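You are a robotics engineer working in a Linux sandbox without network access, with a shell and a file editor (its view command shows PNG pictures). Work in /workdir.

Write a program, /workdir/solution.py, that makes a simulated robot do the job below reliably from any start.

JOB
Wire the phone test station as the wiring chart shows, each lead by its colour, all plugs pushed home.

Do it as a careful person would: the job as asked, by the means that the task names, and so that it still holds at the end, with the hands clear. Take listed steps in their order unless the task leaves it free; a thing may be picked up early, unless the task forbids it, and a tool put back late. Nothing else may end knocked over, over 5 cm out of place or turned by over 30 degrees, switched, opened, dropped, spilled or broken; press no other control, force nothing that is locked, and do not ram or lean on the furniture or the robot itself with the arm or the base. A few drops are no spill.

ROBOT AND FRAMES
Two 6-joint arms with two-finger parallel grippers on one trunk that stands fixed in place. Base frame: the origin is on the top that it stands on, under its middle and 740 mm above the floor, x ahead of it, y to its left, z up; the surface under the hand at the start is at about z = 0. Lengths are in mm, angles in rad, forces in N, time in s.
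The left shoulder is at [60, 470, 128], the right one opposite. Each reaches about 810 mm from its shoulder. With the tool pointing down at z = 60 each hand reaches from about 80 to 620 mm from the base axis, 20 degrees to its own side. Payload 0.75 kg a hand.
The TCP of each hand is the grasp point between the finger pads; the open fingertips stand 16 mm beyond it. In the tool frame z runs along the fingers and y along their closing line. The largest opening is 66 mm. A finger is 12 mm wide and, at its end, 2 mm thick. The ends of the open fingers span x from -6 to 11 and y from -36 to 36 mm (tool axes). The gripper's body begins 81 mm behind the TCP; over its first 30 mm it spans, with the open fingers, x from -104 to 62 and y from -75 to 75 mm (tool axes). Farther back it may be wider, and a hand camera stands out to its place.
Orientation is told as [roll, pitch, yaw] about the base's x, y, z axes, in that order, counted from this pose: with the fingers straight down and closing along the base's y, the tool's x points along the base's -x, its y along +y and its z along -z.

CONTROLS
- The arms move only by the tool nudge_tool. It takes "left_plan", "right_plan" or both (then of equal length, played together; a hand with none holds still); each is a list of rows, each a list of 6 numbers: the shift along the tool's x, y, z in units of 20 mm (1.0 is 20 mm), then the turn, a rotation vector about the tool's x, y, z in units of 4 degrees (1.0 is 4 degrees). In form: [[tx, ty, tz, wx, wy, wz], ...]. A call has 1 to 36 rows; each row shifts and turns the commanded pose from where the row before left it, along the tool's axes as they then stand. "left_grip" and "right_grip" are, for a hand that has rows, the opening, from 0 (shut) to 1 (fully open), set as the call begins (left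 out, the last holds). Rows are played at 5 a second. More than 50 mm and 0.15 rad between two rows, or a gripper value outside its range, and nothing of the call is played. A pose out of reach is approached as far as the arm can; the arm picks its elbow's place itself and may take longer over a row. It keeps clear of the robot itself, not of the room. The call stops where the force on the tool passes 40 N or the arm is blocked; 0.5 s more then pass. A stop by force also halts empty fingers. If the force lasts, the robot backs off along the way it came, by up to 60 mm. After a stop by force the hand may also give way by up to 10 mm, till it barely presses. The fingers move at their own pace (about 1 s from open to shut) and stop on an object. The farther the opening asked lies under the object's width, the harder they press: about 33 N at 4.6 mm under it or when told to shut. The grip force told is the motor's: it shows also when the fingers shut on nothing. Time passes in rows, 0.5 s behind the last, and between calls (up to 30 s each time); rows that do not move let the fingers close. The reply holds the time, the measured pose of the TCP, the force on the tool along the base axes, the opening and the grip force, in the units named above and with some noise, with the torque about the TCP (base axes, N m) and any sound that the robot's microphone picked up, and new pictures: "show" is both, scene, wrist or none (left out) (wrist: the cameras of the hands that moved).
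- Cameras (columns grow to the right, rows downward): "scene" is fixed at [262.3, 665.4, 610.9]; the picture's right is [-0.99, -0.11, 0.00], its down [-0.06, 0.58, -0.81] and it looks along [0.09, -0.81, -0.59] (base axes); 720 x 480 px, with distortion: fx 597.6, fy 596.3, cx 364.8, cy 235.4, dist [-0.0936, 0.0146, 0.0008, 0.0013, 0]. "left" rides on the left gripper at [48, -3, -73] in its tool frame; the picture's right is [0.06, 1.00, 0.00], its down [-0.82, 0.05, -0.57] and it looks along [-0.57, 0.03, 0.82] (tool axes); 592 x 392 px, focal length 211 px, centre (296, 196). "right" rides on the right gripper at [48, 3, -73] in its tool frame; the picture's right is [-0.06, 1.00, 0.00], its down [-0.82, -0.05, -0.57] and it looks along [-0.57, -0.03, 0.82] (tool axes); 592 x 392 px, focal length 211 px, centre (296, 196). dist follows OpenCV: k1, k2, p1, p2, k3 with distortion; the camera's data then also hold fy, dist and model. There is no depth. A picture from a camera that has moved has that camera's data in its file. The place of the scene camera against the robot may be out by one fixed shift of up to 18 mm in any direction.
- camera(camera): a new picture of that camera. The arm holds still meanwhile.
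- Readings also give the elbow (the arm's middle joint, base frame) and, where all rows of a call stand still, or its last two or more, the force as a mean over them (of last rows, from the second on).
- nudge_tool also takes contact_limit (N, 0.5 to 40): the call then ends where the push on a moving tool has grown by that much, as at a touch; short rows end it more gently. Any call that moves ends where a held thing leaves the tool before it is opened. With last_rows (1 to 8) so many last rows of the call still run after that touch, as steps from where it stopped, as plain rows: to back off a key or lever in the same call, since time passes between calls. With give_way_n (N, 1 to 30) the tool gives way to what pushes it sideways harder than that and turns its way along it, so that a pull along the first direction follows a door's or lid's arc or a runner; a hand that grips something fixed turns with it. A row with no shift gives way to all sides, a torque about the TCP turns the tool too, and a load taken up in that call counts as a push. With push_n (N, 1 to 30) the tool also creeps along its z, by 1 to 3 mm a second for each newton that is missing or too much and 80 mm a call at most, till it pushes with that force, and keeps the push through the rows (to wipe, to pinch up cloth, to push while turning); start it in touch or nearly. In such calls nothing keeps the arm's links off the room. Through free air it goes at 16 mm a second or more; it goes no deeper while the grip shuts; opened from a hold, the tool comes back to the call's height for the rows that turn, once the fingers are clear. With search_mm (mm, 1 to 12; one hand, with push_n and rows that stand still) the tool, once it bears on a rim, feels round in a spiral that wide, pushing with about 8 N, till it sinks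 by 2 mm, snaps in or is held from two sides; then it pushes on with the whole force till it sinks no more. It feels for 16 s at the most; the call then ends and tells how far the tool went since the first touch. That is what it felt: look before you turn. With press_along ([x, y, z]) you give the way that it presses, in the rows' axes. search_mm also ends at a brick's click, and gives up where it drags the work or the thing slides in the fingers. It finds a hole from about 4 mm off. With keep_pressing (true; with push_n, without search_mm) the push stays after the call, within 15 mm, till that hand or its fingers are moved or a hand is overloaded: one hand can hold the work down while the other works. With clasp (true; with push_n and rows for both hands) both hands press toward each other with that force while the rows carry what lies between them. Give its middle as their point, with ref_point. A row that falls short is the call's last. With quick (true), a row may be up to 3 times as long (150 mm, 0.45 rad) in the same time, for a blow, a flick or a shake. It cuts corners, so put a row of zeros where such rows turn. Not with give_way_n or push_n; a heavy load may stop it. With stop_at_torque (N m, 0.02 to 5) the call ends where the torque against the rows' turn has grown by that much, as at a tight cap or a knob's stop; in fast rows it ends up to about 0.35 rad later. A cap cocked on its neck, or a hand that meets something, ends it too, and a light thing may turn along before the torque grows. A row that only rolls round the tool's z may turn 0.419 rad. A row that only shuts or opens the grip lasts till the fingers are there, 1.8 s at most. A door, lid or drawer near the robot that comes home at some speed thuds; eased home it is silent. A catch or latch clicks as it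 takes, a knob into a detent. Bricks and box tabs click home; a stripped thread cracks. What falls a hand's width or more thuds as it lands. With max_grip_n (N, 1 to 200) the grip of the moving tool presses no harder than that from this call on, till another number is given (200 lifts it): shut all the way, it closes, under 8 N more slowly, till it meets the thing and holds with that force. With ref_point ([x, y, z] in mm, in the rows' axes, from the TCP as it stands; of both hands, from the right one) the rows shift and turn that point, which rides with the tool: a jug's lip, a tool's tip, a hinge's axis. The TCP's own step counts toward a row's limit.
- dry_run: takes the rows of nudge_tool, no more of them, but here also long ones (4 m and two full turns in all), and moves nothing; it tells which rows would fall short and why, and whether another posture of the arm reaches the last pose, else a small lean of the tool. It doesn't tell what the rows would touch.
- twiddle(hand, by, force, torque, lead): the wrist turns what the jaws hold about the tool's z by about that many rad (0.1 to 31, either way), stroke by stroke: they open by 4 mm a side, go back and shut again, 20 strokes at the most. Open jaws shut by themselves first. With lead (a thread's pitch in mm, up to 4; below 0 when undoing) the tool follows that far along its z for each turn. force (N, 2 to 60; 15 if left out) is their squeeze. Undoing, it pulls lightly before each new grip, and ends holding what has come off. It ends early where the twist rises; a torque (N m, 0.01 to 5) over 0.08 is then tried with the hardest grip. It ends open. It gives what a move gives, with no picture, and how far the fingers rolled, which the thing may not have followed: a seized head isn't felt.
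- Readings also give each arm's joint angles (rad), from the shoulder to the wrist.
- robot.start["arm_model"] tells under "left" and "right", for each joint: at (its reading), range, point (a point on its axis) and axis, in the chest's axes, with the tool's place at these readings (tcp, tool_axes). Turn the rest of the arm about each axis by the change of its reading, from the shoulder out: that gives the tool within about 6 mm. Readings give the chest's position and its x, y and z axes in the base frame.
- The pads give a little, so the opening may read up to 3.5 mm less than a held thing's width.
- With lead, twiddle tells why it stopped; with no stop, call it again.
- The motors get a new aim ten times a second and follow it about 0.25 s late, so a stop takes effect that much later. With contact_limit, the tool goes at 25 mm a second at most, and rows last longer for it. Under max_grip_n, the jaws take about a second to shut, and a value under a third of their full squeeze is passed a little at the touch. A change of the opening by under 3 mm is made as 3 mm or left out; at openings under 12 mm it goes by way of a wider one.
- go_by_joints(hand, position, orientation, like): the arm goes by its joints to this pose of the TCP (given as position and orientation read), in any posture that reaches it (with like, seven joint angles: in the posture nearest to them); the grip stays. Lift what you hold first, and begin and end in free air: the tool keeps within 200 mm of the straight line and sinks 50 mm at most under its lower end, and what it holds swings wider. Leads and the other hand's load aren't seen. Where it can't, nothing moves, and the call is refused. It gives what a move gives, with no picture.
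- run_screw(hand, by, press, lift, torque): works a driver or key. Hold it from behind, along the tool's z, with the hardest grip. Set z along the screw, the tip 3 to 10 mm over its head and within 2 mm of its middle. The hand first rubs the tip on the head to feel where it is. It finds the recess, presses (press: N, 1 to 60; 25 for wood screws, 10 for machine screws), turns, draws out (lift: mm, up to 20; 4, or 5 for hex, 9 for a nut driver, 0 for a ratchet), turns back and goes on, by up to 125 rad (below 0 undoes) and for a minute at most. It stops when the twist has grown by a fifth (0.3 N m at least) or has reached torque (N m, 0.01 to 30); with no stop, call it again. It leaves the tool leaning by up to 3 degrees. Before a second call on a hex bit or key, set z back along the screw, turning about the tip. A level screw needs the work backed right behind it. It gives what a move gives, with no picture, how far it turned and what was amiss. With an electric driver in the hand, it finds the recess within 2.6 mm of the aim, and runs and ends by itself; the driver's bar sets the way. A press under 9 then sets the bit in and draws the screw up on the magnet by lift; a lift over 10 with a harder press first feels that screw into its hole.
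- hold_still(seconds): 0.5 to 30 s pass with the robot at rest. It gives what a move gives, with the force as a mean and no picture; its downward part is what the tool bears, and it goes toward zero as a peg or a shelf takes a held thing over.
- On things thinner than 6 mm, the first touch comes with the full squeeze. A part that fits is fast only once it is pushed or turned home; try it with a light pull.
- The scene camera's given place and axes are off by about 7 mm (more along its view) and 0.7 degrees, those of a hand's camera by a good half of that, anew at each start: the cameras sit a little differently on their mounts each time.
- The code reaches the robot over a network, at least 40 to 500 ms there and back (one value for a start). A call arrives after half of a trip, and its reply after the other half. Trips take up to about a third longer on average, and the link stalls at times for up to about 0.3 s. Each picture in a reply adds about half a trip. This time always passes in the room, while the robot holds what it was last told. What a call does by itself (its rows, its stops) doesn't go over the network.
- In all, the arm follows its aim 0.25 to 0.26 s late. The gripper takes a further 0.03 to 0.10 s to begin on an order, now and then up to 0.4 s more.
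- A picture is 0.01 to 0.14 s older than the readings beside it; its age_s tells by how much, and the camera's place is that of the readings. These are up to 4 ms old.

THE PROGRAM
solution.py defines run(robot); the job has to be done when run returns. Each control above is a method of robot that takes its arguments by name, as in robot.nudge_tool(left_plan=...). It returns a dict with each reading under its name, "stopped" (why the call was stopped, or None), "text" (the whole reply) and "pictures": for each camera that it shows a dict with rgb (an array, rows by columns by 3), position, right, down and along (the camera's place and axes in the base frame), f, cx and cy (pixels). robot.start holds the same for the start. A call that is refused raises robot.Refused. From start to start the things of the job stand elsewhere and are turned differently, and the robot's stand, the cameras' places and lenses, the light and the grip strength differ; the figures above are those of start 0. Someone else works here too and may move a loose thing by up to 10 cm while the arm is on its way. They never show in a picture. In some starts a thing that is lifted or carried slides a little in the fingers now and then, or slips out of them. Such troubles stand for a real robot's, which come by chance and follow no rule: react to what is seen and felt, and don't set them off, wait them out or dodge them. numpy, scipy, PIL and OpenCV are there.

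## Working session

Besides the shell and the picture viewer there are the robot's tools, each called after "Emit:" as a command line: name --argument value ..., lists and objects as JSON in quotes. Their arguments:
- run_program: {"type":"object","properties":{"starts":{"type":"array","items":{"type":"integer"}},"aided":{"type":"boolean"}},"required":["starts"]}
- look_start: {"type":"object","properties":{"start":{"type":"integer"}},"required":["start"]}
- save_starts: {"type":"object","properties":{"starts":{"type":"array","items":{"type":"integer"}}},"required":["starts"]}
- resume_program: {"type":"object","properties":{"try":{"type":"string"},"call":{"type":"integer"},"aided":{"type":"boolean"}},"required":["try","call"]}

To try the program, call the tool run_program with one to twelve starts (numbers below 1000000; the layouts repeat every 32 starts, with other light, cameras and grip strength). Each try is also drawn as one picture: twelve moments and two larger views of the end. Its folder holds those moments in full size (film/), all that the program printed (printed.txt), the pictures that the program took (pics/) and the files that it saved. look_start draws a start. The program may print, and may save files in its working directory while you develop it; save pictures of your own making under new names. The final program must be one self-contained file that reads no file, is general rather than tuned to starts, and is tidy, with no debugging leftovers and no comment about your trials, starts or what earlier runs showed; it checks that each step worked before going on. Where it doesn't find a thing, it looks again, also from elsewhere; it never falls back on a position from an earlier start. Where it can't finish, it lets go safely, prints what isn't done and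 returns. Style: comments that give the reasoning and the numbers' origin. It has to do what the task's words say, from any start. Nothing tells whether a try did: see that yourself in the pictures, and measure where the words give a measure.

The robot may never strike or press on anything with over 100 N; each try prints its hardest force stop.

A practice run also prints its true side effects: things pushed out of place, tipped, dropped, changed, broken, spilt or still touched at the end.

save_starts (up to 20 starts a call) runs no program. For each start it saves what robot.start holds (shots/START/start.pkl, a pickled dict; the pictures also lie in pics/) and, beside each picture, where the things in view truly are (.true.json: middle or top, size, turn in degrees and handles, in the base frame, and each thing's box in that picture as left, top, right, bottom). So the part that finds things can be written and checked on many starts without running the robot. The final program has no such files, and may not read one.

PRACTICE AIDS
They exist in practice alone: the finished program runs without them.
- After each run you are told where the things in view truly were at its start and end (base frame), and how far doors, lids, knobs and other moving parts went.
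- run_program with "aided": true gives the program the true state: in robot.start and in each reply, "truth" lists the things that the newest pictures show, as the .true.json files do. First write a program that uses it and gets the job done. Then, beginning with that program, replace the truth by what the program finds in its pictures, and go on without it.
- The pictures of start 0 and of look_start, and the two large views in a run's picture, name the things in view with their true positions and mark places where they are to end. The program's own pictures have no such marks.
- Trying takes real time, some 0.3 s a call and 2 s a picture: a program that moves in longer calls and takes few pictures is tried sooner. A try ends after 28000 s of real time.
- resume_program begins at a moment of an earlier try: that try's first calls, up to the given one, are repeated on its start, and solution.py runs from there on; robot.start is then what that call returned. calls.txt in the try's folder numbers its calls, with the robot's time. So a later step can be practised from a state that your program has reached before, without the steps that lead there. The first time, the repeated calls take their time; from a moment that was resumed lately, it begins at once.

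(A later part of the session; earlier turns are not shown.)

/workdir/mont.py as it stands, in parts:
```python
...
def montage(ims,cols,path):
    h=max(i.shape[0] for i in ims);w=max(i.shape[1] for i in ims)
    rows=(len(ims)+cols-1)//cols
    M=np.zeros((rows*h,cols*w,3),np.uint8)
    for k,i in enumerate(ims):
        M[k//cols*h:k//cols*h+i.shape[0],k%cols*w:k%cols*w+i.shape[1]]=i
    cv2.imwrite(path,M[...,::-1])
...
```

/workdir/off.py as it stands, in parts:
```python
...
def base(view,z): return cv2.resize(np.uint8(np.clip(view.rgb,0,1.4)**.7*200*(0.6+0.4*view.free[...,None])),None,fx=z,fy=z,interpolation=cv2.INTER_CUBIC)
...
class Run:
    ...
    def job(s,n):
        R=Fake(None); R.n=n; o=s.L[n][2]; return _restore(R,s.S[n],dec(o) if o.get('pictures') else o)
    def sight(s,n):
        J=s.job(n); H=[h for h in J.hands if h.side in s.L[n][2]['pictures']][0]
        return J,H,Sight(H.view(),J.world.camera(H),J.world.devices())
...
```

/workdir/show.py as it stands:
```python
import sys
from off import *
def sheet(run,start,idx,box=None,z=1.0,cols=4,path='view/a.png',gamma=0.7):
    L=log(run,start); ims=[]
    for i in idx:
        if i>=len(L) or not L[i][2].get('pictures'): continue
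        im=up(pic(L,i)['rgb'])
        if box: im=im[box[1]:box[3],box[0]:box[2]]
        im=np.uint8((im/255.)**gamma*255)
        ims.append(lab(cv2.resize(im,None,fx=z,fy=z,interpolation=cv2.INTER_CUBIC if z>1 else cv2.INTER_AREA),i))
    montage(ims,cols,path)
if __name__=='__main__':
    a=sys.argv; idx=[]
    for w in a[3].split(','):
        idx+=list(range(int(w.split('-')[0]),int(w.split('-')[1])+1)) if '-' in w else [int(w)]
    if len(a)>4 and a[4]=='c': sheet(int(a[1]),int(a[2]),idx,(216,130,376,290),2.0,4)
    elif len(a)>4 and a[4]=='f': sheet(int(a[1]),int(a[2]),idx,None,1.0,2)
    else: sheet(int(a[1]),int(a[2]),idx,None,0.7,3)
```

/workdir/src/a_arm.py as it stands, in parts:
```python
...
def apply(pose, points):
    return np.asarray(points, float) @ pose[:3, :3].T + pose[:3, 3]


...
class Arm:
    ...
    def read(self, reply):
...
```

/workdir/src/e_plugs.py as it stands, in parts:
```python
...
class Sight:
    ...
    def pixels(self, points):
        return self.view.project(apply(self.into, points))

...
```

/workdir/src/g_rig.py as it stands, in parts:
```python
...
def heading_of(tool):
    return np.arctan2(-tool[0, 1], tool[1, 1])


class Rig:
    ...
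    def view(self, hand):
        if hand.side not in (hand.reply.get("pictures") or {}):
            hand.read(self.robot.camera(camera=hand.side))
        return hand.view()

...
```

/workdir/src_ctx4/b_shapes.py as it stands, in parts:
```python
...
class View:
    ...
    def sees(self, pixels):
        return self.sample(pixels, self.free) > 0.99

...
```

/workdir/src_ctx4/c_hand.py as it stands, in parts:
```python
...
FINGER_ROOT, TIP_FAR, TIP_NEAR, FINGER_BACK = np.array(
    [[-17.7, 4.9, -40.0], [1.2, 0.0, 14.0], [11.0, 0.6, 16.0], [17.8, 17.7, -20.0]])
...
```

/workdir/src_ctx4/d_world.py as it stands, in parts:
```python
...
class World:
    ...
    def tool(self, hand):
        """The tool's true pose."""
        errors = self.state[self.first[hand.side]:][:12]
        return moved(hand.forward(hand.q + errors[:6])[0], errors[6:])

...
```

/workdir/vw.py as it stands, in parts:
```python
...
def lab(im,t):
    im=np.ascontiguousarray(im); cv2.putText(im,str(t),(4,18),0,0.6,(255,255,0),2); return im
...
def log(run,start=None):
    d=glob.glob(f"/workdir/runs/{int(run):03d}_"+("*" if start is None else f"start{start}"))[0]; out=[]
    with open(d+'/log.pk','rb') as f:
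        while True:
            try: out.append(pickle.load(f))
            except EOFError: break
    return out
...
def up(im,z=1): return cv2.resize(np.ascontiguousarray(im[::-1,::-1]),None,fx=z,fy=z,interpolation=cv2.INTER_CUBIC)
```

```bash
cd /workdir; grep -v "saw\|nose\|push " runs/020_start1/notes.txt | cut -c1-150 | head -190
```

```text
   look 6 left [228. 195.] (84, 98)
   look 7 left [236. 126.] (81, 93)
7 yellow computer READER [236. 127.] -3 merit 0.92 crossed 0 ('left', 0.5)
   pull 6
   hover 8 0.98 [ 0.5 -0.  -0.3  1.2  1.1  0.4] (135, 164)
   close 11 0.98 [ 1.5 -0.2 -1.6 -0.7  0.1 -0.3]
   down [ 0.6 -0.3  1.4]
   shut 15 15.9 [1.3 3.1 1.4]
   free 16 260 0.0
   held 17 1.0 [-1.1 -0.3 -0.6 -0.1  2.6  0.7] rough 1228 [-1.2 -0.6  2.4]
   socket 18 0.69 (33, 36) [-0.  -0.4  0.1]
   socket 19 0.68 (54, 56) [0. 0. 0.]
   peck (0, 0)
      load 21 [ 1.   0.1 -0.7] [-5.6, 1.7, -1.2] None
      wiggle [ 2.3  0.1 -0.9] [-8.4, 2.0, 3.3] None
   press 27 snap [ 8.3 -0.2 -0.4] [1.7, -1.7, -0.9]
   look 30 left [232.  56.] (100, 104)
30 yellow battery reader LINK [237.  57.] -32 merit 0.86 crossed 0 ('left', 0.5)
   pull 6
   hover 31 0.95 [ 0.1 -0.1  0.1  0.6 -0.1  0.2] (205, 230)
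   close 34 0.98 [-0.2  0.   0.5  0.6  0.   0.2]
   down [ 0.  -0.5  0.1]
   shut 37 11.5 [ 1.2 -0.1 -0.1]
   free 38 165 0.0
   held 39 1.0 [ 0.1 -0.3 -0.1 -0.1  2.   0.6] rough 773 [-0.  -0.1  1.6]
   socket 40 0.88 (28, 41) [-0.  -0.1  0.6]
   socket 41 0.76 (42, 52) None
   peck (0, 0)
      load 43 [-1.1 -1.1  0.3] [-8.1, 2.0, -0.3] None
      wiggle [-1.2 -2.6 -0.6] [-11.5, -0.4, 0.6] None
   press 45  [-1.2 -2.8 -0.6] [0.6, -0.5, -0.2]
   peck (0, 0)
      load 48 [-0.9 -0.8  0.1] [-13.8, 3.2, 3.3] None
      wiggle [ 0.5 -0.2  0.2] [-10.1, 1.9, 2.9] None
   press 54 snap [5.4 0.4 0.3] [-0.6, 0.1, -0.6]
   look 58 right [ 227. -191.] (117, 144)
   look 59 right [ 298. -137.] (119, 133)
59 blue meter IN [ 298. -138.] 29 merit 0.76 crossed 0 ('right', 0.5)
   pull 6
   hover 60 0.92 [ 0.8  0.7  0.   0.2  0.6 -0.5] (131, 185)
   close 63 0.98 [-1.4 -0.   1.  -0.7  0.8  0. ]
   down [ 0.6  0.7 -0.2]
   shut 66 11.5 [-0.1  2.3 -0.4]
   free 67 169 0.0
   held 68 1.0 [-0.2 -0.2 -0.3  0.   3.3  0.5] rough 820 [-0.5 -0.5  4. ]
   socket 69 0.84 (50, 60) None
   socket 70 0.81 (49, 67) None
   peck (0, 0)
      load 72 [-0.7  0.1 -0. ] [-6.4, -2.3, 0.8] None
      wiggle [0.  0.5 0.1] [-9.8, -2.4, 3.7] None
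   press 77 snap [4.4 0.4 0.2] [-0.9, -0.5, 0.6]
   look 80 right [264. -77.] (115, 131)
80 blue charger POWER [263. -77.] 20 merit 0.82 crossed 0 ('right', 0.5)
   pull 6
   hover 81 0.91 [ 0.8 -0.  -0.2  0.7 -0.9 -0.2] (116, 175)
   close 84 0.96 [ 2.1  0.6 -1.2  0.6  2.6  0.1]
   down [ 0.  -0.3  2.2]
   shut 88 15.9 [-0.5  2.7  2.2]
   free 89 261 0.01
   held 90 0.87 [-1.7 -0.1 -1.  -0.1  4.3  0.6] rough 1317 [-1.8 -1.   4.8]
   socket 91 0.97 (33, 39) [ 0.  -0.3 -0.3]
   socket 92 0.94 (41, 51) [-0.   0.2 -0.3]
   peck (0, 0)
      load 97 [ 0.8 -0.3 -0.3] [-3.5, -0.6, -4.4] None
      wiggle [ 1.7 -0.1 -0.3] [-3.9, -1.0, -4.0] None
   press 102 snap [ 7.3 -0.4  0. ] [2.8, 1.0, -4.7]
   look 105 right [ 220. -179.] (110, 142)
105 red meter OUT [ 221. -179.] 22 merit 0.89 crossed 0 ('right', 0.5)
   pull 6
   hover 106 0.93 [ 0.6  1.6 -0.3  1.8  0.2 -0.2] (135, 207)
   close 109 0.94 [ 0.8  0.4 -1.1 -1.4  1.  -0.4]
   down [0.6 1.2 2. ]
   shut 113 15.9 [0.9 2.8 1.9]
   free 114 259 0.0
   held 115 0.86 [-1.8 -0.1 -1.   0.   4.4  0.1] rough 1378 [-1.8 -1.   4.4]
   socket 116 0.83 (38, 53) [-0.   0.9  0.3]
   socket 117 0.8 (45, 68) [ 0.  -0.8 -0. ]
   peck (0, 0)
      load 120 [ 1.7 -0.5  0.2] [-5.7, -0.4, -2.6] None
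      wiggle [ 2.3 -0.1 -0.1] [-9.1, -3.1, 2.4] None
   press 126 snap [ 8.4  0.1 -0.2] [1.7, 1.7, -3.2]
   look 129 right [ 246. -245.] (99, 114)
129 red green phone [ 249. -245.] 17 merit 0.82 crossed 145 ('right', 0.5)
   pull 23
   hover 130 0.92 [-0.   0.7  0.   1.5  0.5 -0. ] (124, 158)
   close 133 0.92 [ 0.2 -1.5  0.1 -0.5  0.2 -1.6]
   down [3.7 0.6 0.2]
   shut 136 12.9 [3.4 1.9 0.1]
SETBACK 136 the fingers are 12.9 mm apart on a thing 12 mm wide
   look 139 right [ 249. -245.] (94, 111)
139 red green phone [ 250. -265.] -5 merit 0.88 crossed 39 ('right', 0.5)
   pull 6
   hover 140 0.91 [-0.8  0.8  0.   0.6  0.5 -0.3] (78, 95)
   close 143 0.97 [-1.2 -0.4 -0.3  0.   1.  -0. ]
   down [-0.2  0.5  0.1]
   shut 146 11.5 [-0.5  3.4 -0.3]
   free 147 170 0.0
   held 148 1.0 [-0.4 -0.2 -0.2 -0.   0.2  0.3] rough 797 [-0.5 -0.3  1.2]
   socket 149 0.88 (39, 52) [-0.   0.8  0.2]
   socket 150 0.78 (46, 61) None
   peck (0, 0)
   peck (0, 0)
      load 158 [-0.6  0.5  0.7] [-7.6, -2.8, -0.8] None
      wiggle [-0.7  1.7 -0.1] [-8.6, -2.0, -0.3] None
   press 164  [-1.1  1.6  0.2] [-1.2, -3.2, 0.0]
   peck (0, 1.1)
      load 168 [-0.7  0.2  0.7] [-9.4, -6.2, 1.2] None
      wiggle [-0.6  3.2 -0.6] [-6.6, 1.5, 0.3] None
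   press 170  [-0.8  2.9 -0.5] [-0.5, -1.4, -0.1]
   peck (0, -1.1)
      load 173 [-0.6  2.4  0.7] [-8.9, -2.4, 1.1] None
      wiggle [-0.6  2.  -3.2] [-6.8, -1.2, -1.0] None
   press 175  [-0.6  2.5 -2.9] [-0.5, 1.2, 0.1]
   held 177 1.0 [ 0.1 -0.   0.  -0.  -0.4 -0. ] rough 838 [-0.2 -0.  -0.4]
   socket 178 0.9 (52, 67) [ 0.  -1.3  0. ]
   socket 179 0.27 (58, 71) None
   peck (0, 0)
      load 185 [ 1.3 -0.7  0.1] [-5.5, -2.5, -0.6] None
      wiggle [2.7 0.  0.1] [-6.1, -0.4, 2.7] None
   press 189 snap [6.  0.  0.2] [-0.1, -1.3, -2.1]
   look 193 left [229. 142.] (74, 96)
   look 194 left [273. 131.] (98, 125)
   look 195 left [266. 299.] (112, 119)
195 black computer PHONE [266. 298.] -18 merit 0.86 crossed 27 ('left', 0.5)
   pull 6
   hover 196 0.85 [ 0.7 -0.2 -0.2  1.   0.7  0.3] (137, 148)
   close 199 0.9 [ 0.7 -0.4 -1.1 -0.4  0.5 -0.2]
   down [-0.1 -0.8  1.1]
   shut 203 28.5 [1.  0.5 1.4]
SETBACK 203 the fingers are 28.5 mm apart on a thing 17 mm wide
   look 206 left [266. 298.] (107, 116)
206 black computer PHONE [267. 300.] -17 merit 0.88 crossed 8 ('left', 0.5)
   shift grip left 0.05 [-48.   0.] 6.2 41
   spot [228. 150.] 0
   pull 63
   hover 207 0.92 [ 0.5 -0.  -0.1  0.4  0.2  0.4] (161, 173)
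   down [ 0.2 -0.1  0.1]
   shut 213 1.9 [0.7 0.5 0.2]
   look 219 left [228. 150.] (67, 89)
219 black computer PHONE [229. 151.] -5 merit 0.94 crossed 1 ('left', 0.5)
   pull 6
   hover 220 0.91 [ 0.5 -0.6 -0.3  0.8  1.1  0.3] (127, 154)
   close 223 0.81 [ 1.   0.3 -1.6 -0.3  0.2  0.2]
   down [0.2 0.2 1.2]
   shut 227 15.9 [0.9 3.6 1. ]
   free 228 262 0.0
   held 229 1.0 [-0.7 -0.3 -0.2 -0.1 -0.4  0.7] rough 1191 [-0.9 -0.4  0.8]
   socket 230 0.73 (43, 50) [ 0.  -0.5 -0. ]
   socket 231 0.68 (56, 67) None
   peck (0, 0)
      load 234 [ 1.   1.2 -0.8] [-4.8, 0.0, -3.2] None
      wiggle [ 2.2  0.7 -0.9] [-7.8, 0.3, 0.0] None
   press 239 snap [ 8.5  0.8 -0.7] [1.8, -2.2, -3.0]
   look 242 left [245. 231.] (92, 113)
242 black pink phone [268. 241.] 22 merit 0.89 crossed 1 ('left', 0.5)
   pull 6
   hover 243 0.93 [-0.1 -0.3  0.1  2.1  0.6  0.1] (136, 145)
   close 246 0.7 [-0.7 -0.4  0.3 -0.5  0.3 -0. ]
   down [ 0.4 -0.8 -0.3]
   shut 249 11.5 [-0.8  3.  -0.5]
   free 250 166 0.0
   held 251 1.0 [ 1.1 -0.3  0.2 -0.1  2.1  0.5] rough 718 [1.  0.1 4. ]
   socket 252 0.94 (55, 59) [ 0.  -0.3  0.2]
   socket 253 0.65 (55, 78) None
   peck (0, 0)
      load 257 [-0.  -0.   0.7] [-6.5, 4.2, -1.0] None
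      wiggle [0.6 0.1 0.7] [-7.2, 3.2, 3.1] None
   press 261 snap [5.1 0.6 0.7] [0.6, -1.1, -0.3]
inspect 264 battery reader LINK 0.77 0.9 (129, 142)
inspect 265 computer READER 0.99 0.7 (98, 122)
inspect 266 computer PHONE 0.74 0.5 (102, 142)
inspect 267 green phone 0.99 0.8 (127, 185)
inspect 269 pink phone 0.75 -0.3 (136, 176)
inspect 270 meter OUT 0.95 0.6 (121, 145)
inspect 271 meter IN 0.84 1.1 (115, 128)
inspect 272 charger POWER 0.89 1.8 (76, 96)
```

```bash
cd /workdir && for s in 0 1 2 3 4 5; do echo "== $s"; grep "^[0-9]\|SETBACK\|inspect" runs/020_start$s/notes.txt | cut -c1-130; done
```

```text
== 0
7 yellow computer READER [339.  68.] -9 merit 0.88 crossed 0 ('left', 0.5)
28 yellow battery reader LINK [333.  -2.] -38 merit 0.82 crossed 0 ('left', 0.5)
55 blue meter IN [ 411. -143.] 29 merit 0.82 crossed 0 ('right', 0.5)
77 blue charger POWER [377. -85.] 35 merit 0.84 crossed 0 ('right', 0.5)
103 black computer PHONE [393. 204.] 7 merit 0.89 crossed 0 ('left', 0.5)
129 black pink phone [402. 132.] 27 merit 0.84 crossed 17 None
146 black pink phone [355.  73.] -7 merit 0.7 crossed 61 None
SETBACK 155 the fingers are 0.0 mm apart on a thing 3.5 mm wide
158 black pink phone [354.  73.] -9 merit 0.71 crossed 61 None
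174 black pink phone [321. -41.] -21 merit 0.92 crossed 0 ('right', 0.5)
197 red meter OUT [ 264. -105.] 9 merit 0.91 crossed 0 ('right', 0.5)
226 red green phone [ 325. -285.] -33 merit 0.82 crossed 41 ('right', 0.5)
inspect 271 battery reader LINK 0.74 0.9 (130, 140)
inspect 272 computer READER 0.98 0.7 (87, 109)
inspect 273 computer PHONE 0.06 8.8 (118, 149)
inspect 274 computer PHONE 0.05 7.9 (83, 110)
inspect 275 computer PHONE 0.03 5.4 (102, 122)
inspect 276 green phone 0.73 0.7 (232, 259)
inspect 278 pink phone 0.56 0.7 (153, 173)
inspect 279 meter OUT 0.95 0.7 (116, 141)
inspect 280 meter IN 0.9 1.1 (107, 122)
inspect 281 charger POWER 0.86 1.6 (70, 88)
inspect 306 battery reader LINK 0.81 1.0 (128, 136)
inspect 307 computer READER 0.98 0.7 (89, 112)
inspect 308 green phone 0.72 0.7 (235, 263)
inspect 310 pink phone 0.55 0.5 (156, 176)
inspect 311 meter OUT 0.92 0.7 (112, 143)
inspect 312 meter IN 0.88 1.0 (106, 117)
inspect 313 charger POWER 0.89 1.5 (69, 91)
inspect 336 battery reader LINK 0.78 1.2 (127, 138)
inspect 337 computer READER 0.98 0.7 (86, 107)
inspect 338 green phone 0.69 0.6 (233, 262)
inspect 340 pink phone 0.37 -1.3 (154, 177)
inspect 341 pink phone 0.47 0.2 (146, 166)
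inspect 342 meter OUT 0.94 0.6 (119, 147)
inspect 343 meter IN 0.89 1.1 (110, 120)
inspect 344 charger POWER 0.91 1.6 (68, 87)
inspect 368 battery reader LINK 0.76 1.0 (127, 138)
inspect 369 computer READER 0.99 0.8 (84, 105)
inspect 370 green phone 0.72 0.7 (238, 270)
inspect 372 pink phone 0.57 0.5 (153, 177)
inspect 373 meter OUT 0.95 0.6 (120, 143)
inspect 374 meter IN 0.88 1.0 (92, 106)
inspect 375 charger POWER 0.91 1.5 (69, 88)
== 1
7 yellow computer READER [236. 127.] -3 merit 0.92 crossed 0 ('left', 0.5)
30 yellow battery reader LINK [237.  57.] -32 merit 0.86 crossed 0 ('left', 0.5)
59 blue meter IN [ 298. -138.] 29 merit 0.76 crossed 0 ('right', 0.5)
80 blue charger POWER [263. -77.] 20 merit 0.82 crossed 0 ('right', 0.5)
105 red meter OUT [ 221. -179.] 22 merit 0.89 crossed 0 ('right', 0.5)
129 red green phone [ 249. -245.] 17 merit 0.82 crossed 145 ('right', 0.5)
SETBACK 136 the fingers are 12.9 mm apart on a thing 12 mm wide
139 red green phone [ 250. -265.] -5 merit 0.88 crossed 39 ('right', 0.5)
195 black computer PHONE [266. 298.] -18 merit 0.86 crossed 27 ('left', 0.5)
SETBACK 203 the fingers are 28.5 mm apart on a thing 17 mm wide
206 black computer PHONE [267. 300.] -17 merit 0.88 crossed 8 ('left', 0.5)
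219 black computer PHONE [229. 151.] -5 merit 0.94 crossed 1 ('left', 0.5)
242 black pink phone [268. 241.] 22 merit 0.89 crossed 1 ('left', 0.5)
inspect 264 battery reader LINK 0.77 0.9 (129, 142)
inspect 265 computer READER 0.99 0.7 (98, 122)
inspect 266 computer PHONE 0.74 0.5 (102, 142)
inspect 267 green phone 0.99 0.8 (127, 185)
inspect 269 pink phone 0.75 -0.3 (136, 176)
inspect 270 meter OUT 0.95 0.6 (121, 145)
inspect 271 meter IN 0.84 1.1 (115, 128)
inspect 272 charger POWER 0.89 1.8 (76, 96)
== 2
7 yellow computer READER [299. 165.] -10 merit 0.92 crossed 0 ('left', 0.5)
29 yellow battery reader LINK [288.  95.] -9 merit 0.8 crossed 0 ('left', 0.5)
54 blue meter IN [306. -35.] 7 merit 0.76 crossed 0 ('right', 0.5)
74 blue charger POWER [300.  30.] 33 merit 0.69 crossed 0 ('right', 0.5)
99 red meter OUT [ 207. -188.] 36 merit 0.88 crossed 146 ('right', 0.5)
SETBACK 109 the plug sits too askew in the fingers
113 red meter OUT [ 249. -139.] -2 merit 0.91 crossed 0 ('right', 0.5)
138 red green phone [ 260. -242.] -17 merit 0.82 crossed 0 ('right', 0.5)
162 black computer PHONE [288. 304.] -7 merit 0.82 crossed 57 ('left', 0.5)
SETBACK 172 the fingers are 24.6 mm apart on a thing 17 mm wide
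175 black computer PHONE [287. 302.] -9 merit 0.79 crossed 1 ('left', 0.5)
189 black computer PHONE [214. 137.] -32 merit 0.72 crossed 1 ('left', 0.5)
210 black pink phone [271. 227.] -5 merit 0.6 crossed 5 ('left', 0.5)
SETBACK 217 the fingers are 7.5 mm apart on a thing 12 mm wide
220 black pink phone [276. 229.] 1 merit 0.42 crossed 0 ('left', 0.5)
SETBACK 228 the fingers are 7.2 mm apart on a thing 12 mm wide
231 black pink phone [279. 233.] 11 merit 0.51 crossed 0 ('left', 0.5)
246 black pink phone [233.  39.] -48 merit 0.7 crossed 0 ('right', 0.25)
SETBACK 253 the fingers are 13.3 mm apart on a thing 12 mm wide
257 black pink phone [233.  39.] -48 merit 0.69 crossed 0 ('right', 0.25)
271 black pink phone [180.   3.] -57 merit 0.62 crossed 27 ('right', 0.5)
inspect 296 battery reader LINK 0.38 2.1 (121, 136)
inspect 297 battery reader LINK 0.43 2.2 (100, 102)
inspect 298 battery reader LINK 0.33 2.0 (129, 139)
inspect 299 computer READER 0.99 0.6 (71, 88)
inspect 300 computer PHONE 0.7 0.4 (93, 123)
inspect 301 green phone 0.97 0.7 (118, 174)
inspect 303 pink phone 0.88 -0.3 (134, 173)
inspect 304 meter OUT 0.96 0.7 (126, 144)
inspect 305 meter IN 0.84 1.5 (124, 140)
inspect 306 charger POWER 0.85 2.7 (72, 90)
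inspect 307 charger POWER 0.75 2.3 (83, 95)
inspect 308 charger POWER 0.76 2.1 (46, 56)
SETBACK 394 the plug doesn't go in
411 blue charger POWER [ 277. -260.] -21 merit 0.78 crossed 0 ('right', 0.5)
inspect 462 computer READER 0.98 0.5 (68, 84)
inspect 463 computer PHONE 0.72 0.4 (90, 124)
inspect 464 green phone 0.98 0.8 (123, 178)
inspect 466 pink phone 0.87 -0.2 (138, 171)
inspect 467 meter OUT 0.97 0.7 (126, 145)
inspect 468 meter IN 0.84 1.3 (116, 132)
inspect 469 charger POWER 0.9 1.3 (72, 92)
inspect 484 computer READER 0.98 0.6 (70, 89)
inspect 485 computer PHONE 0.72 0.3 (95, 129)
inspect 486 green phone 0.98 0.7 (117, 178)
inspect 488 pink phone 0.86 0.3 (135, 172)
inspect 489 meter OUT 0.96 0.7 (122, 143)
inspect 490 meter IN 0.82 1.3 (123, 138)
inspect 491 charger POWER 0.9 1.4 (71, 85)
inspect 506 computer READER 0.99 0.6 (68, 83)
inspect 507 computer PHONE 0.67 0.5 (86, 119)
inspect 508 green phone 0.99 0.9 (115, 173)
inspect 510 pink phone 0.86 0.0 (137, 169)
inspect 511 meter OUT 0.96 0.7 (123, 143)
inspect 512 meter IN 0.81 1.4 (119, 135)
inspect 513 charger POWER 0.89 1.4 (74, 89)
== 3
7 yellow computer READER [198. 159.] 15 merit 0.91 crossed 0 ('left', 0.5)
29 yellow battery reader LINK [229.  81.] -37 merit 0.81 crossed 0 ('left', 0.5)
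51 blue meter IN [ 260. -122.] -7 merit 0.79 crossed 0 ('right', 0.5)
72 blue charger POWER [272. -56.] 18 merit 0.85 crossed 0 ('right', 0.5)
94 red meter OUT [ 214. -183.] 10 merit 0.93 crossed 0 ('right', 0.5)
119 red green phone [ 219. -293.] -27 merit 0.89 crossed 0 ('right', 0.5)
145 black computer PHONE [274. 333.] -6 merit 0.86 crossed 12 ('left', 0.5)
175 black pink phone [266. 248.] -8 merit 0.87 crossed 10 ('left', 0.5)
SETBACK 182 the fingers are 13.3 mm apart on a thing 12 mm wide
185 black pink phone [268. 251.] -3 merit 0.86 crossed 2 ('left', 0.5)
203 black pink phone [307. 184.] 50 merit 0.56 crossed 164 ('right', 0.7)
SETBACK 205 the plug isn't where it was
209 black pink phone [307. 183.] 50 merit 0.63 crossed 138 ('right', 0.7)
SETBACK 211 the plug isn't where it was
213 black pink phone [307. 183.] 50 merit 0.6 crossed 128 ('right', 0.7)
SETBACK 215 the plug isn't where it was
219 black pink phone [307. 183.] 50 merit 0.61 crossed 141 ('right', 0.7)
SETBACK 221 the plug isn't where it was
223 black pink phone [307. 183.] 50 merit 0.62 crossed 139 ('right', 0.7)
SETBACK 225 the plug isn't where it was
227 black pink phone [307. 183.] 50 merit 0.68 crossed 124 ('right', 0.7)
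SETBACK 229 the plug isn't where it was
inspect 233 battery reader LINK 0.74 1.1 (125, 136)
inspect 234 computer READER 0.98 1.0 (63, 87)
inspect 235 computer PHONE 0.18 0.4 (88, 123)
inspect 236 computer PHONE 0.03 1.2 (79, 116)
inspect 237 computer PHONE 0.19 1.0 (82, 116)
inspect 238 green phone 0.99 0.8 (126, 175)
inspect 240 meter OUT 0.95 0.6 (96, 121)
inspect 241 meter IN 0.88 0.9 (108, 118)
inspect 242 charger POWER 0.91 1.6 (76, 90)
257 black pink phone [307. 184.] 50 merit 0.63 crossed 147 ('right', 0.7)
inspect 282 battery reader LINK 0.77 1.2 (125, 134)
inspect 283 computer READER 0.99 1.0 (65, 89)
inspect 284 green phone 0.97 0.7 (127, 174)
inspect 286 pink phone 0.86 0.5 (118, 161)
inspect 287 meter OUT 0.98 0.6 (107, 131)
inspect 288 meter IN 0.89 1.0 (105, 112)
inspect 289 charger POWER 0.84 1.7 (77, 90)
302 black computer PHONE [308. -81.] -9 merit 0.61 crossed 8 ('left', 0.5)
inspect 325 battery reader LINK 0.75 1.5 (116, 136)
inspect 326 computer READER 0.99 1.0 (68, 92)
inspect 327 computer PHONE 0.71 0.3 (94, 127)
inspect 328 green phone 0.97 0.7 (122, 176)
inspect 330 pink phone 0.31 0.4 (126, 159)
inspect 331 pink phone 0.29 1.4 (109, 138)
inspect 332 pink phone 0.3 0.3 (106, 126)
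inspect 333 meter OUT 0.96 0.7 (106, 131)
inspect 334 meter IN 0.89 1.0 (100, 107)
inspect 335 charger POWER 0.85 1.9 (76, 89)
inspect 356 battery reader LINK 0.77 1.4 (120, 135)
inspect 357 computer READER 0.99 0.9 (60, 87)
inspect 358 computer PHONE 0.74 0.3 (100, 130)
inspect 359 green phone 0.96 0.6 (118, 173)
inspect 361 meter OUT 0.95 0.5 (101, 127)
inspect 362 meter IN 0.88 0.9 (106, 111)
inspect 363 charger POWER 0.83 1.9 (75, 89)
== 4
7 yellow computer READER [260. 124.] -5 merit 0.93 crossed 0 ('left', 0.5)
30 yellow battery reader LINK [258.  53.] -14 merit 0.88 crossed 0 ('left', 0.5)
53 blue meter IN [174.  19.] -52 merit 0.82 crossed 0 ('right', 0.38)
76 blue charger POWER [195. 150.] 70 merit 0.8 crossed 86 ('right', 0.5)
SETBACK 165 the plug doesn't go in
169 blue charger POWER [ 274. -265.] -33 merit 0.86 crossed 28 ('right', 0.5)
193 red meter OUT [ 279. -173.] 15 merit 0.98 crossed 1 ('right', 0.5)
217 red green phone [ 282. -241.] 15 merit 0.92 crossed 10 ('right', 0.5)
242 black computer PHONE [284. 317.] 4 merit 0.99 crossed 0 ('left', 0.5)
SETBACK 251 the fingers are 27.6 mm apart on a thing 17 mm wide
255 black computer PHONE [284. 319.] 5 merit 0.97 crossed 0 ('left', 0.5)
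SETBACK 263 the fingers are 26.5 mm apart on a thing 17 mm wide
266 black computer PHONE [284. 320.] 5 merit 0.97 crossed 0 ('left', 0.5)
280 black computer PHONE [203. 127.] -57 merit 0.54 crossed 48 ('left', 0.5)
303 black pink phone [288. 235.] -6 merit 0.85 crossed 0 ('left', 0.5)
SETBACK 310 the fingers are 7.0 mm apart on a thing 12 mm wide
313 black pink phone [289. 234.] -3 merit 0.64 crossed 0 ('left', 0.5)
327 black pink phone [259.  73.] -47 merit 0.43 crossed 0 ('left', 0.5)
SETBACK 335 the fingers are 13.3 mm apart on a thing 12 mm wide
339 black pink phone [283. 112.] -40 merit 0.7 crossed 29 ('left', 0.5)
SETBACK 343 the plug isn't between the fingers
346 black pink phone [294. 137.] -24 merit 0.76 crossed 71 ('left', 0.5)
SETBACK 347 the plug isn't where it was
348 black pink phone [293. 135.] -19 merit 0.55 crossed 115 ('left', 0.5)
SETBACK 352 the plug isn't between the fingers
355 black pink phone [295. 126.] -39 merit 0.66 crossed 67 ('left', 0.5)
SETBACK 365 the fingers are 0.0 mm apart on a thing 12 mm wide
372 black pink phone [296. 148.] -46 merit 0.54 crossed 110 ('left', 0.5)
SETBACK 382 the fingers are 15.6 mm apart on a thing 12 mm wide
inspect 385 battery reader LINK 0.0 8.0 (77, 118)
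inspect 386 battery reader LINK 0.0 8.0 (72, 116)
inspect 387 battery reader LINK 0.0 8.0 (76, 115)
inspect 388 computer READER 0.0 1.4 (73, 112)
inspect 389 computer READER 0.0 1.4 (77, 112)
inspect 390 computer READER 0.0 1.4 (77, 112)
inspect 391 computer PHONE 0.03 8.1 (74, 112)
inspect 392 computer PHONE 0.03 8.1 (74, 112)
inspect 393 computer PHONE 0.04 8.3 (72, 112)
inspect 394 green phone 0.65 -0.4 (74, 112)
inspect 396 meter OUT 0.95 0.8 (106, 138)
inspect 397 meter IN 0.88 1.8 (107, 115)
inspect 398 charger POWER 0.93 1.7 (77, 86)
SETBACK 405 the arm can't get there
SETBACK 405 the arm can't get there
SETBACK 405 the arm can't get there
SETBACK 405 the arm can't get there
SETBACK 405 the arm can't get there
SETBACK 405 the arm can't get there
SETBACK 405 the arm can't get there
SETBACK 405 the arm can't get there
SETBACK 405 the arm can't get there
SETBACK 405 the arm can't get there
SETBACK 405 the arm can't get there
SETBACK 405 the arm can't get there
SETBACK 405 the arm can't get there
SETBACK 405 the arm can't get there
SETBACK 405 the arm can't get there
SETBACK 405 the arm can't get there
SETBACK 405 the arm can't get there
SETBACK 405 the arm can't get there
SETBACK 405 the arm can't get there
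SETBACK 405 the arm can't get there
SETBACK 405 the arm can't get there
SETBACK 405 the arm can't get there
SETBACK 405 the arm can't get there
SETBACK 405 the arm can't get there
SETBACK 405 the arm can't get there
SETBACK 405 the arm can't get there
SETBACK 405 the arm can't get there
SETBACK 405 the arm can't get there
SETBACK 405 the arm can't get there
SETBACK 405 the arm can't get there
SETBACK 405 the arm can't get there
SETBACK 405 the arm can't get there
SETBACK 405 the arm can't get there
SETBACK 405 the arm can't get there
SETBACK 405 the arm can't get there
SETBACK 405 the arm can't get there
SETBACK 405 the arm can't get there
SETBACK 405 the arm can't get there
SETBACK 405 the arm can't get there
SETBACK 405 the arm can't get there
SETBACK 405 the arm can't get there
SETBACK 405 the arm can't get there
SETBACK 405 the arm can't get there
SETBACK 405 the arm can't get there
SETBACK 405 the arm can't get there
SETBACK 405 the arm can't get there
SETBACK 405 the arm can't get there
SETBACK 405 the arm can't get there
SETBACK 405 the arm can't get there
SETBACK 405 the arm can't get there
SETBACK 405 the arm can't get there
SETBACK 405 the arm can't get there
SETBACK 405 the arm can't get there
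SETBACK 405 the arm can't get there
SETBACK 405 the arm can't get there
SETBACK 405 the arm can't get there
SETBACK 405 the arm can't get there
SETBACK 405 the arm can't get there
SETBACK 405 the arm can't get there
SETBACK 405 the arm can't get there
SETBACK 405 the arm can't get there
SETBACK 405 the arm can't get there
SETBACK 405 the arm can't get there
SETBACK 405 the arm can't get there
SETBACK 405 the arm can't get there
SETBACK 405 the arm can't get there
SETBACK 405 the arm can't get there
SETBACK 405 the arm can't get there
SETBACK 405 the arm can't get there
SETBACK 405 the arm can't get there
SETBACK 405 the arm can't get there
SETBACK 405 the arm can't get there
SETBACK 405 the arm can't get there
SETBACK 405 the arm can't get there
SETBACK 405 the arm can't get there
SETBACK 405 the arm can't get there
SETBACK 405 the arm can't get there
SETBACK 405 the arm can't get there
SETBACK 405 the arm can't get there
SETBACK 405 the arm can't get there
SETBACK 405 the arm can't get there
SETBACK 405 the arm can't get there
SETBACK 405 the arm can't get there
SETBACK 405 the arm can't get there
SETBACK 405 the arm can't get there
SETBACK 405 the arm can't get there
SETBACK 405 the arm can't get there
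SETBACK 405 the arm can't get there
SETBACK 405 the arm can't get there
SETBACK 405 the arm can't get there
SETBACK 405 the arm can't get there
SETBACK 405 the arm can't get there
SETBACK 405 the arm can't get there
SETBACK 405 the arm can't get there
SETBACK 405 the arm can't get there
SETBACK 405 the arm can't get there
SETBACK 405 the arm can't get there
SETBACK 405 the arm can't get there
SETBACK 405 the arm can't get there
SETBACK 405 the arm can't get there
SETBACK 405 the arm can't get there
SETBACK 405 the arm can't get there
SETBACK 405 the arm can't get there
SETBACK 405 the arm can't get there
SETBACK 405 the arm can't get there
SETBACK 405 the arm can't get there
SETBACK 405 the arm can't get there
SETBACK 405 the arm can't get there
SETBACK 405 the arm can't get there
SETBACK 405 the arm can't get there
SETBACK 405 the arm can't get there
SETBACK 405 the arm can't get there
SETBACK 405 the arm can't get there
SETBACK 405 the arm can't get there
SETBACK 405 the arm can't get there
SETBACK 405 the arm can't get there
SETBACK 405 the arm can't get there
SETBACK 405 the arm can't get there
SETBACK 405 the arm can't get there
SETBACK 405 the arm can't get there
SETBACK 405 the arm can't get there
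SETBACK 405 the arm can't get there
SETBACK 405 the arm can't get there
SETBACK 405 the arm can't get there
SETBACK 405 the arm can't get there
SETBACK 405 the arm can't get there
SETBACK 405 the arm can't get there
SETBACK 405 the arm can't get there
SETBACK 405 the arm can't get there
SETBACK 405 the arm can't get there
SETBACK 405 the arm can't get there
SETBACK 405 the arm can't get there
SETBACK 405 the arm can't get there
SETBACK 405 the arm can't get there
SETBACK 405 the arm can't get there
SETBACK 405 the arm can't get there
SETBACK 405 the arm can't get there
SETBACK 405 the arm can't get there
SETBACK 405 the arm can't get there
SETBACK 405 the arm can't get there
SETBACK 405 the arm can't get there
SETBACK 405 the arm can't get there
SETBACK 405 the arm can't get there
SETBACK 405 the arm can't get there
SETBACK 405 the arm can't get there
SETBACK 405 the arm can't get there
SETBACK 405 the arm can't get there
SETBACK 405 the arm can't get there
SETBACK 405 the arm can't get there
SETBACK 405 the arm can't get there
SETBACK 405 the arm can't get there
SETBACK 405 the arm can't get there
SETBACK 405 the arm can't get there
SETBACK 405 the arm can't get there
SETBACK 405 the arm can't get there
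SETBACK 405 the arm can't get there
SETBACK 405 the arm can't get there
SETBACK 405 the arm can't get there
SETBACK 405 the arm can't get there
SETBACK 405 the arm can't get there
SETBACK 405 the arm can't get there
SETBACK 405 the arm can't get there
SETBACK 405 the arm can't get there
SETBACK 405 the arm can't get there
SETBACK 405 the arm can't get there
== 5
7 yellow computer READER [323. 135.] -21 merit 0.86 crossed 0 ('left', 0.5)
28 yellow battery reader LINK [311.  63.] -36 merit 0.78 crossed 0 ('left', 0.5)
48 blue meter IN [271. -66.] -17 merit 0.81 crossed 0 ('right', 0.5)
71 blue charger POWER [304.  -4.] 54 merit 0.9 crossed 0 ('right', 0.5)
96 red meter OUT [ 272. -119.] -1 merit 0.98 crossed 0 ('right', 0.5)
119 red green phone [ 310. -244.] -47 merit 0.89 crossed 113 ('right', 0.7)
SETBACK 127 the fingers are 12.8 mm apart on a thing 12 mm wide
130 red green phone [ 313. -242.] -50 merit 0.84 crossed 101 ('right', 0.7)
147 red green phone [367. -73.] 31 merit 0.87 crossed 0 ('right', 0.7)
181 black computer PHONE [373. 290.] 31 merit 0.98 crossed 60 ('left', 0.5)
213 black pink phone [371. 202.] 69 merit 0.92 crossed 127 None
inspect 253 battery reader LINK 0.93 2.5 (113, 124)
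inspect 254 battery reader LINK 0.68 2.1 (68, 76)
inspect 255 battery reader LINK 0.7 2.2 (118, 134)
SETBACK 259 the plug isn't between the fingers
inspect 262 computer READER 0.97 1.5 (94, 117)
inspect 263 computer PHONE 0.75 1.5 (101, 134)
inspect 264 green phone 0.87 0.5 (182, 208)
inspect 266 meter OUT 0.98 0.7 (105, 127)
inspect 267 meter IN 0.92 2.3 (99, 111)
inspect 268 meter IN 0.86 1.9 (108, 145)
inspect 269 charger POWER 0.89 1.6 (73, 87)
inspect 313 computer READER 0.99 1.5 (94, 115)
inspect 314 computer PHONE 0.68 1.7 (104, 136)
inspect 315 green phone 0.84 0.6 (177, 204)
inspect 317 meter OUT 0.97 0.7 (104, 125)
inspect 318 meter IN 0.89 2.3 (90, 101)
inspect 319 meter IN 0.86 1.7 (107, 142)
inspect 320 charger POWER 0.93 1.6 (76, 84)
inspect 360 computer READER 0.97 1.7 (96, 116)
inspect 361 computer PHONE 0.56 1.6 (100, 134)
inspect 362 green phone 0.85 0.5 (178, 203)
inspect 364 meter OUT 0.96 0.9 (99, 126)
inspect 365 meter IN 0.92 2.2 (104, 112)
inspect 366 meter IN 0.87 1.7 (108, 141)
inspect 367 charger POWER 0.95 1.4 (72, 85)
inspect 411 computer READER 0.98 1.3 (94, 111)
inspect 412 computer PHONE 0.65 1.6 (97, 130)
inspect 413 green phone 0.86 0.5 (177, 205)
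inspect 415 meter OUT 0.98 0.8 (89, 124)
inspect 416 meter IN 0.93 2.2 (98, 108)
inspect 417 meter IN 0.87 1.8 (115, 144)
inspect 418 charger POWER 0.94 1.4 (69, 83)
```

```bash
cd /workdir && cat > lg.py <<'EOF'
import sys
from off import *
# lg.py RUN START a b : calls a..b with true tool pose
run,start,a,b=map(int,sys.argv[1:5]); R=Run(run,start)
np.set_printoptions(suppress=True,precision=1,linewidth=220)
for n in range(a,b+1):
    name,k,o=R.L[n]
    if n not in R.S: break
    J=R.job(n); side=[s for s in('left','right') if s+'_plan' in k]
    H=[h for h in J.hands if h.side==(side[0] if side else k.get('camera',J.busy.side))][0]; T=J.world.tool(H)
    tip=apply(T,TIP_NEAR*[1,0,1])
    print(n,H.side[0],len(k.get(H.side+'_plan',[])),'g',k.get(H.side+'_grip') and round(66*k[H.side+'_grip']),'tip',tip,'hd',round(np.degrees(heading_of(T))),'lean',round(float(np.arccos(-T[2,2])),2),'F',o[H.side+'_contact_force'],'w',o[H.side+'_gripper_width'],o[H.side+'_grip_force'],'P' if o.get('pictures') else '',o.get('heard',''),(o['stopped'] or '')[:110])
EOF
python3 lg.py 20 1 196 204; python3 lg.py 20 4 243 253; for s in 1 2 4; do python3 - <<EOF
from off import *
for n,(name,k,o) in enumerate(log(20,$s)):
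    if o.get('stopped'): print($s,n,o['stopped'][:200])
EOF
done; python3 show.py 20 4 242,243,246,255,256,259 f
```

```text
196 l 12 g 66 tip [262.7 300.3  54.2] hd -18 lean 0.5 F [0.0, 0.2, 1.1] w 65.9 0.1 P  
197 l 5 g 2 tip [264.3 298.4  51.7] hd -18 lean 0.5 F [-1.3, 0.9, 0.2] w 1.5 0.0   
198 l 4 g None tip [266.1 298.4  17.3] hd -18 lean 0.5 F [0.2, -0.7, 0.7] w 1.5 0.0   
199 l 3 g 29 tip [266.2 298.4  16.8] hd -18 lean 0.51 F [1.1, 1.0, 0.5] w 29.2 0.1 P  
200 l 2 g None tip [266.2 299.5  10.4] hd -18 lean 0.5 F [0.1, 0.5, 0.3] w 29.2 0.1   
201 l 4 g None tip [265.8 297.4  -0. ] hd -18 lean 0.51 F [-9.1, 5.3, 16.6] w 30.0 1.0   
202 l 2 g None tip [265.8 297.3  -0.2] hd -18 lean 0.51 F [-17.1, 8.6, 29.7] w 30.0 1.9   
203 l 5 g 0.0 tip [267.1 298.8   0.3] hd -18 lean 0.52 F [-0.5, 1.2, 1.5] w 28.5 0.0   stopped in row 1 (left hand): the force on the tool passed its limit at 49 N (the readings are from after the 
204 l 3 g 40 tip [268.2 303.4   0.3] hd -17 lean 0.51 F [-2.2, 5.1, 6.3] w 39.6 0.1   
243 l 12 g 66 tip [280.  317.6  54.5] hd 4 lean 0.49 F [0.5, -0.6, 1.5] w 66.0 0.0 P  
244 l 5 g 2 tip [281.3 315.4  51.1] hd 4 lean 0.5 F [-1.2, 0.9, 0.5] w 2.6 0.0   
245 l 4 g None tip [283.  315.9  17. ] hd 4 lean 0.5 F [-0.4, 0.2, 1.1] w 2.6 0.1   
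246 l 3 g 29 tip [281.8 316.9  15.9] hd 4 lean 0.5 F [0.4, 0.0, 0.0] w 28.6 0.0 P  
247 l 2 g None tip [283.2 316.3  10.7] hd 4 lean 0.5 F [1.0, 0.2, 1.0] w 28.6 0.1   
248 l 4 g None tip [284.  316.2   0.2] hd 4 lean 0.51 F [-11.1, 1.7, 19.2] w 29.1 1.5   
249 l 2 g None tip [284.1 316.    0.2] hd 4 lean 0.52 F [-17.3, 4.5, 27.6] w 29.4 2.9   
250 l 5 g 0.0 tip [284.7 318.9   0.6] hd 5 lean 0.52 F [1.3, -0.1, 0.8] w 15.9 32.8   stopped in row 1 (left hand): the force on the tool passed its limit at 52 N (the readings are from after the 
251 l 6 g None tip [277.3 318.6  54.5] hd 4 lean 0.52 F [0.3, 0.1, -0.8] w 27.6 0.1 P  
252 l 7 g None tip [274.4 318.4   0.5] hd 4 lean 0.52 F [-0.2, 0.5, 2.2] w 27.6 0.1   
253 l 3 g 40 tip [273.8 323.5   0.9] hd 5 lean 0.53 F [-3.6, 7.1, 12.1] w 38.2 0.0   
1 163 stopped in row 3 (right hand): the arm was blocked; the commanded pose is now the measured one
1 203 stopped in row 1 (left hand): the force on the tool passed its limit at 49 N (the readings are from after the stop); the commanded pose is now the measured one
2 172 stopped in row 1 (left hand): the force on the tool passed its limit at 50 N (the readings are from after the stop); the commanded pose is now the measured one
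4 235 stopped in row 4 (right hand): the arm was blocked; the commanded pose is now the measured one
4 250 stopped in row 1 (left hand): the force on the tool passed its limit at 52 N (the readings are from after the stop); the commanded pose is now the measured one
4 263 stopped in row 1 (left hand): the force on the tool passed its limit at 49 N (the readings are from after the stop); the commanded pose is now the measured one
```

View /workdir/view/a.png

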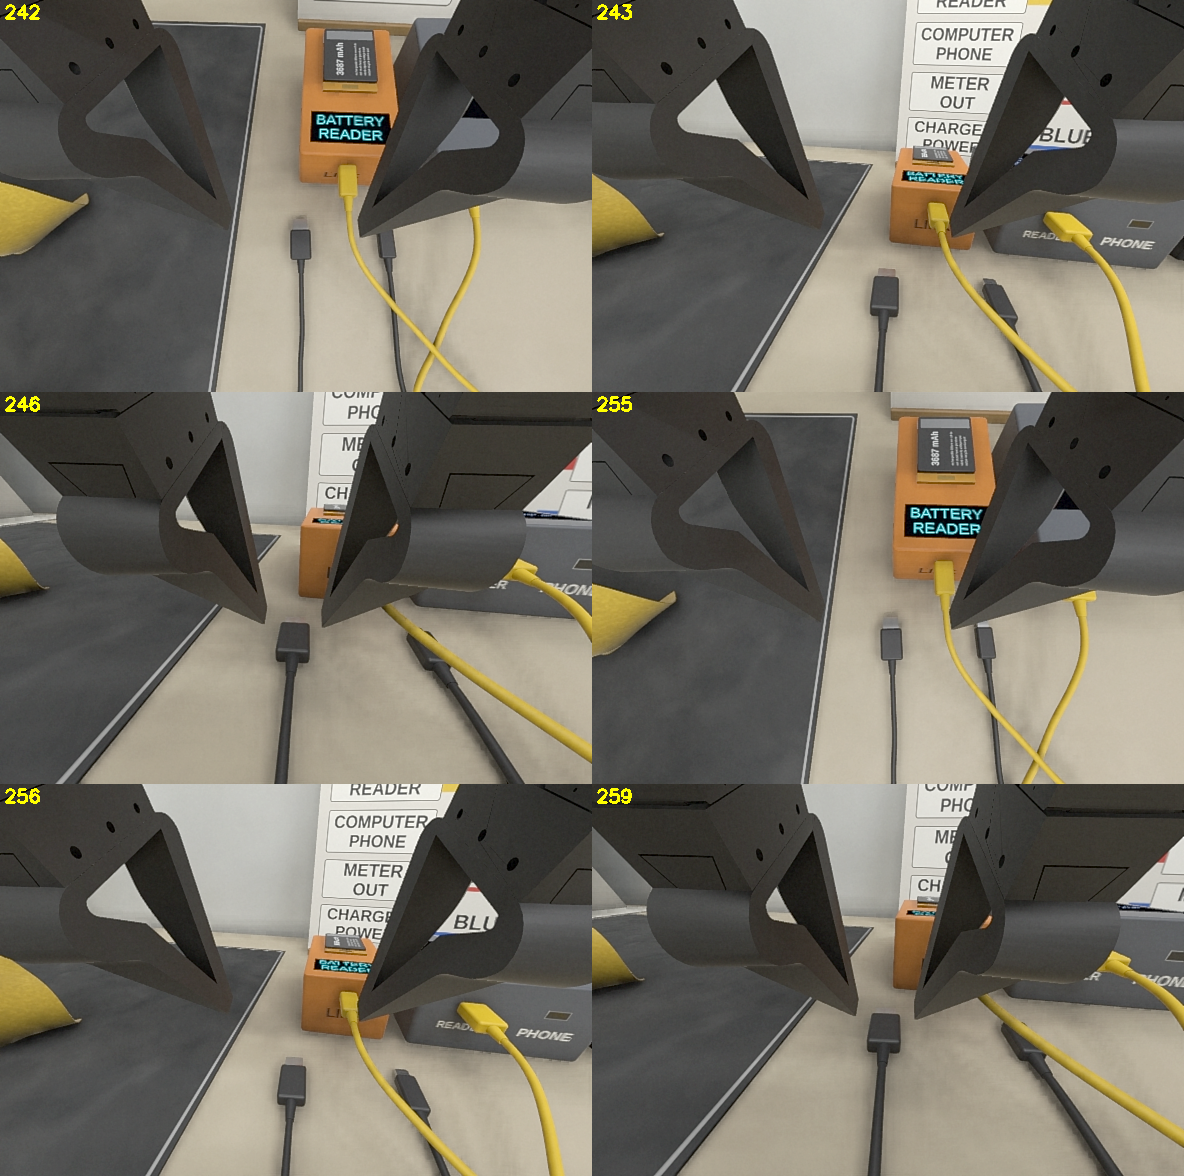

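```bash
cd /workdir && cat > pl.py <<'EOF'
import sys
from off import *
# pl.py RUN START x y idxlist [half]: top-down crops about a bench point from the listed pictures
def top(S,x,y,half=60,g=0.4,z=4):
    st=np.arange(-half,half,g); pts=np.stack(np.meshgrid(x-st,y-st,[z],indexing='ij'),-1)[:,:,0]
    return np.uint8(np.clip(S.read(S.view.rgb,pts),0,1.4)**.7*200)
if __name__=='__main__':
    a=sys.argv; R=Run(int(a[1]),int(a[2])); x,y=float(a[3]),float(a[4]); idx=[]
    for w in a[5].split(','): idx+=list(range(int(w.split('-')[0]),int(w.split('-')[1])+1)) if '-' in w else [int(w)]
    half=float(a[6]) if len(a)>6 else 60; ims=[]
    for n in idx:
        if n in R.S and R.L[n][2].get('pictures'):
            J,H,S=R.sight(n); u=S.pixels(np.array([[x,y,4.]])); d=apply(S.into,(x,y,4))[2]
            if d<20 or not S.view.sees(u)[0]: continue
            r=int(half*S.view.f/d); im=np.pad(base(S.view,1),((400,400),(400,400),(0,0))); u=np.int32(u[0])+400; r=min(r,390)
            ims.append(lab(up(cv2.resize(im[u[1]-r:u[1]+r,u[0]-r:u[0]+r],(300,300),interpolation=cv2.INTER_CUBIC)),n))
    montage(ims,4,'view/a.png')
EOF
python3 pl.py 20 4 288 240 1-60,242,243,255,256,266,267,303,304,307 55
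```

```text
(no output)
```

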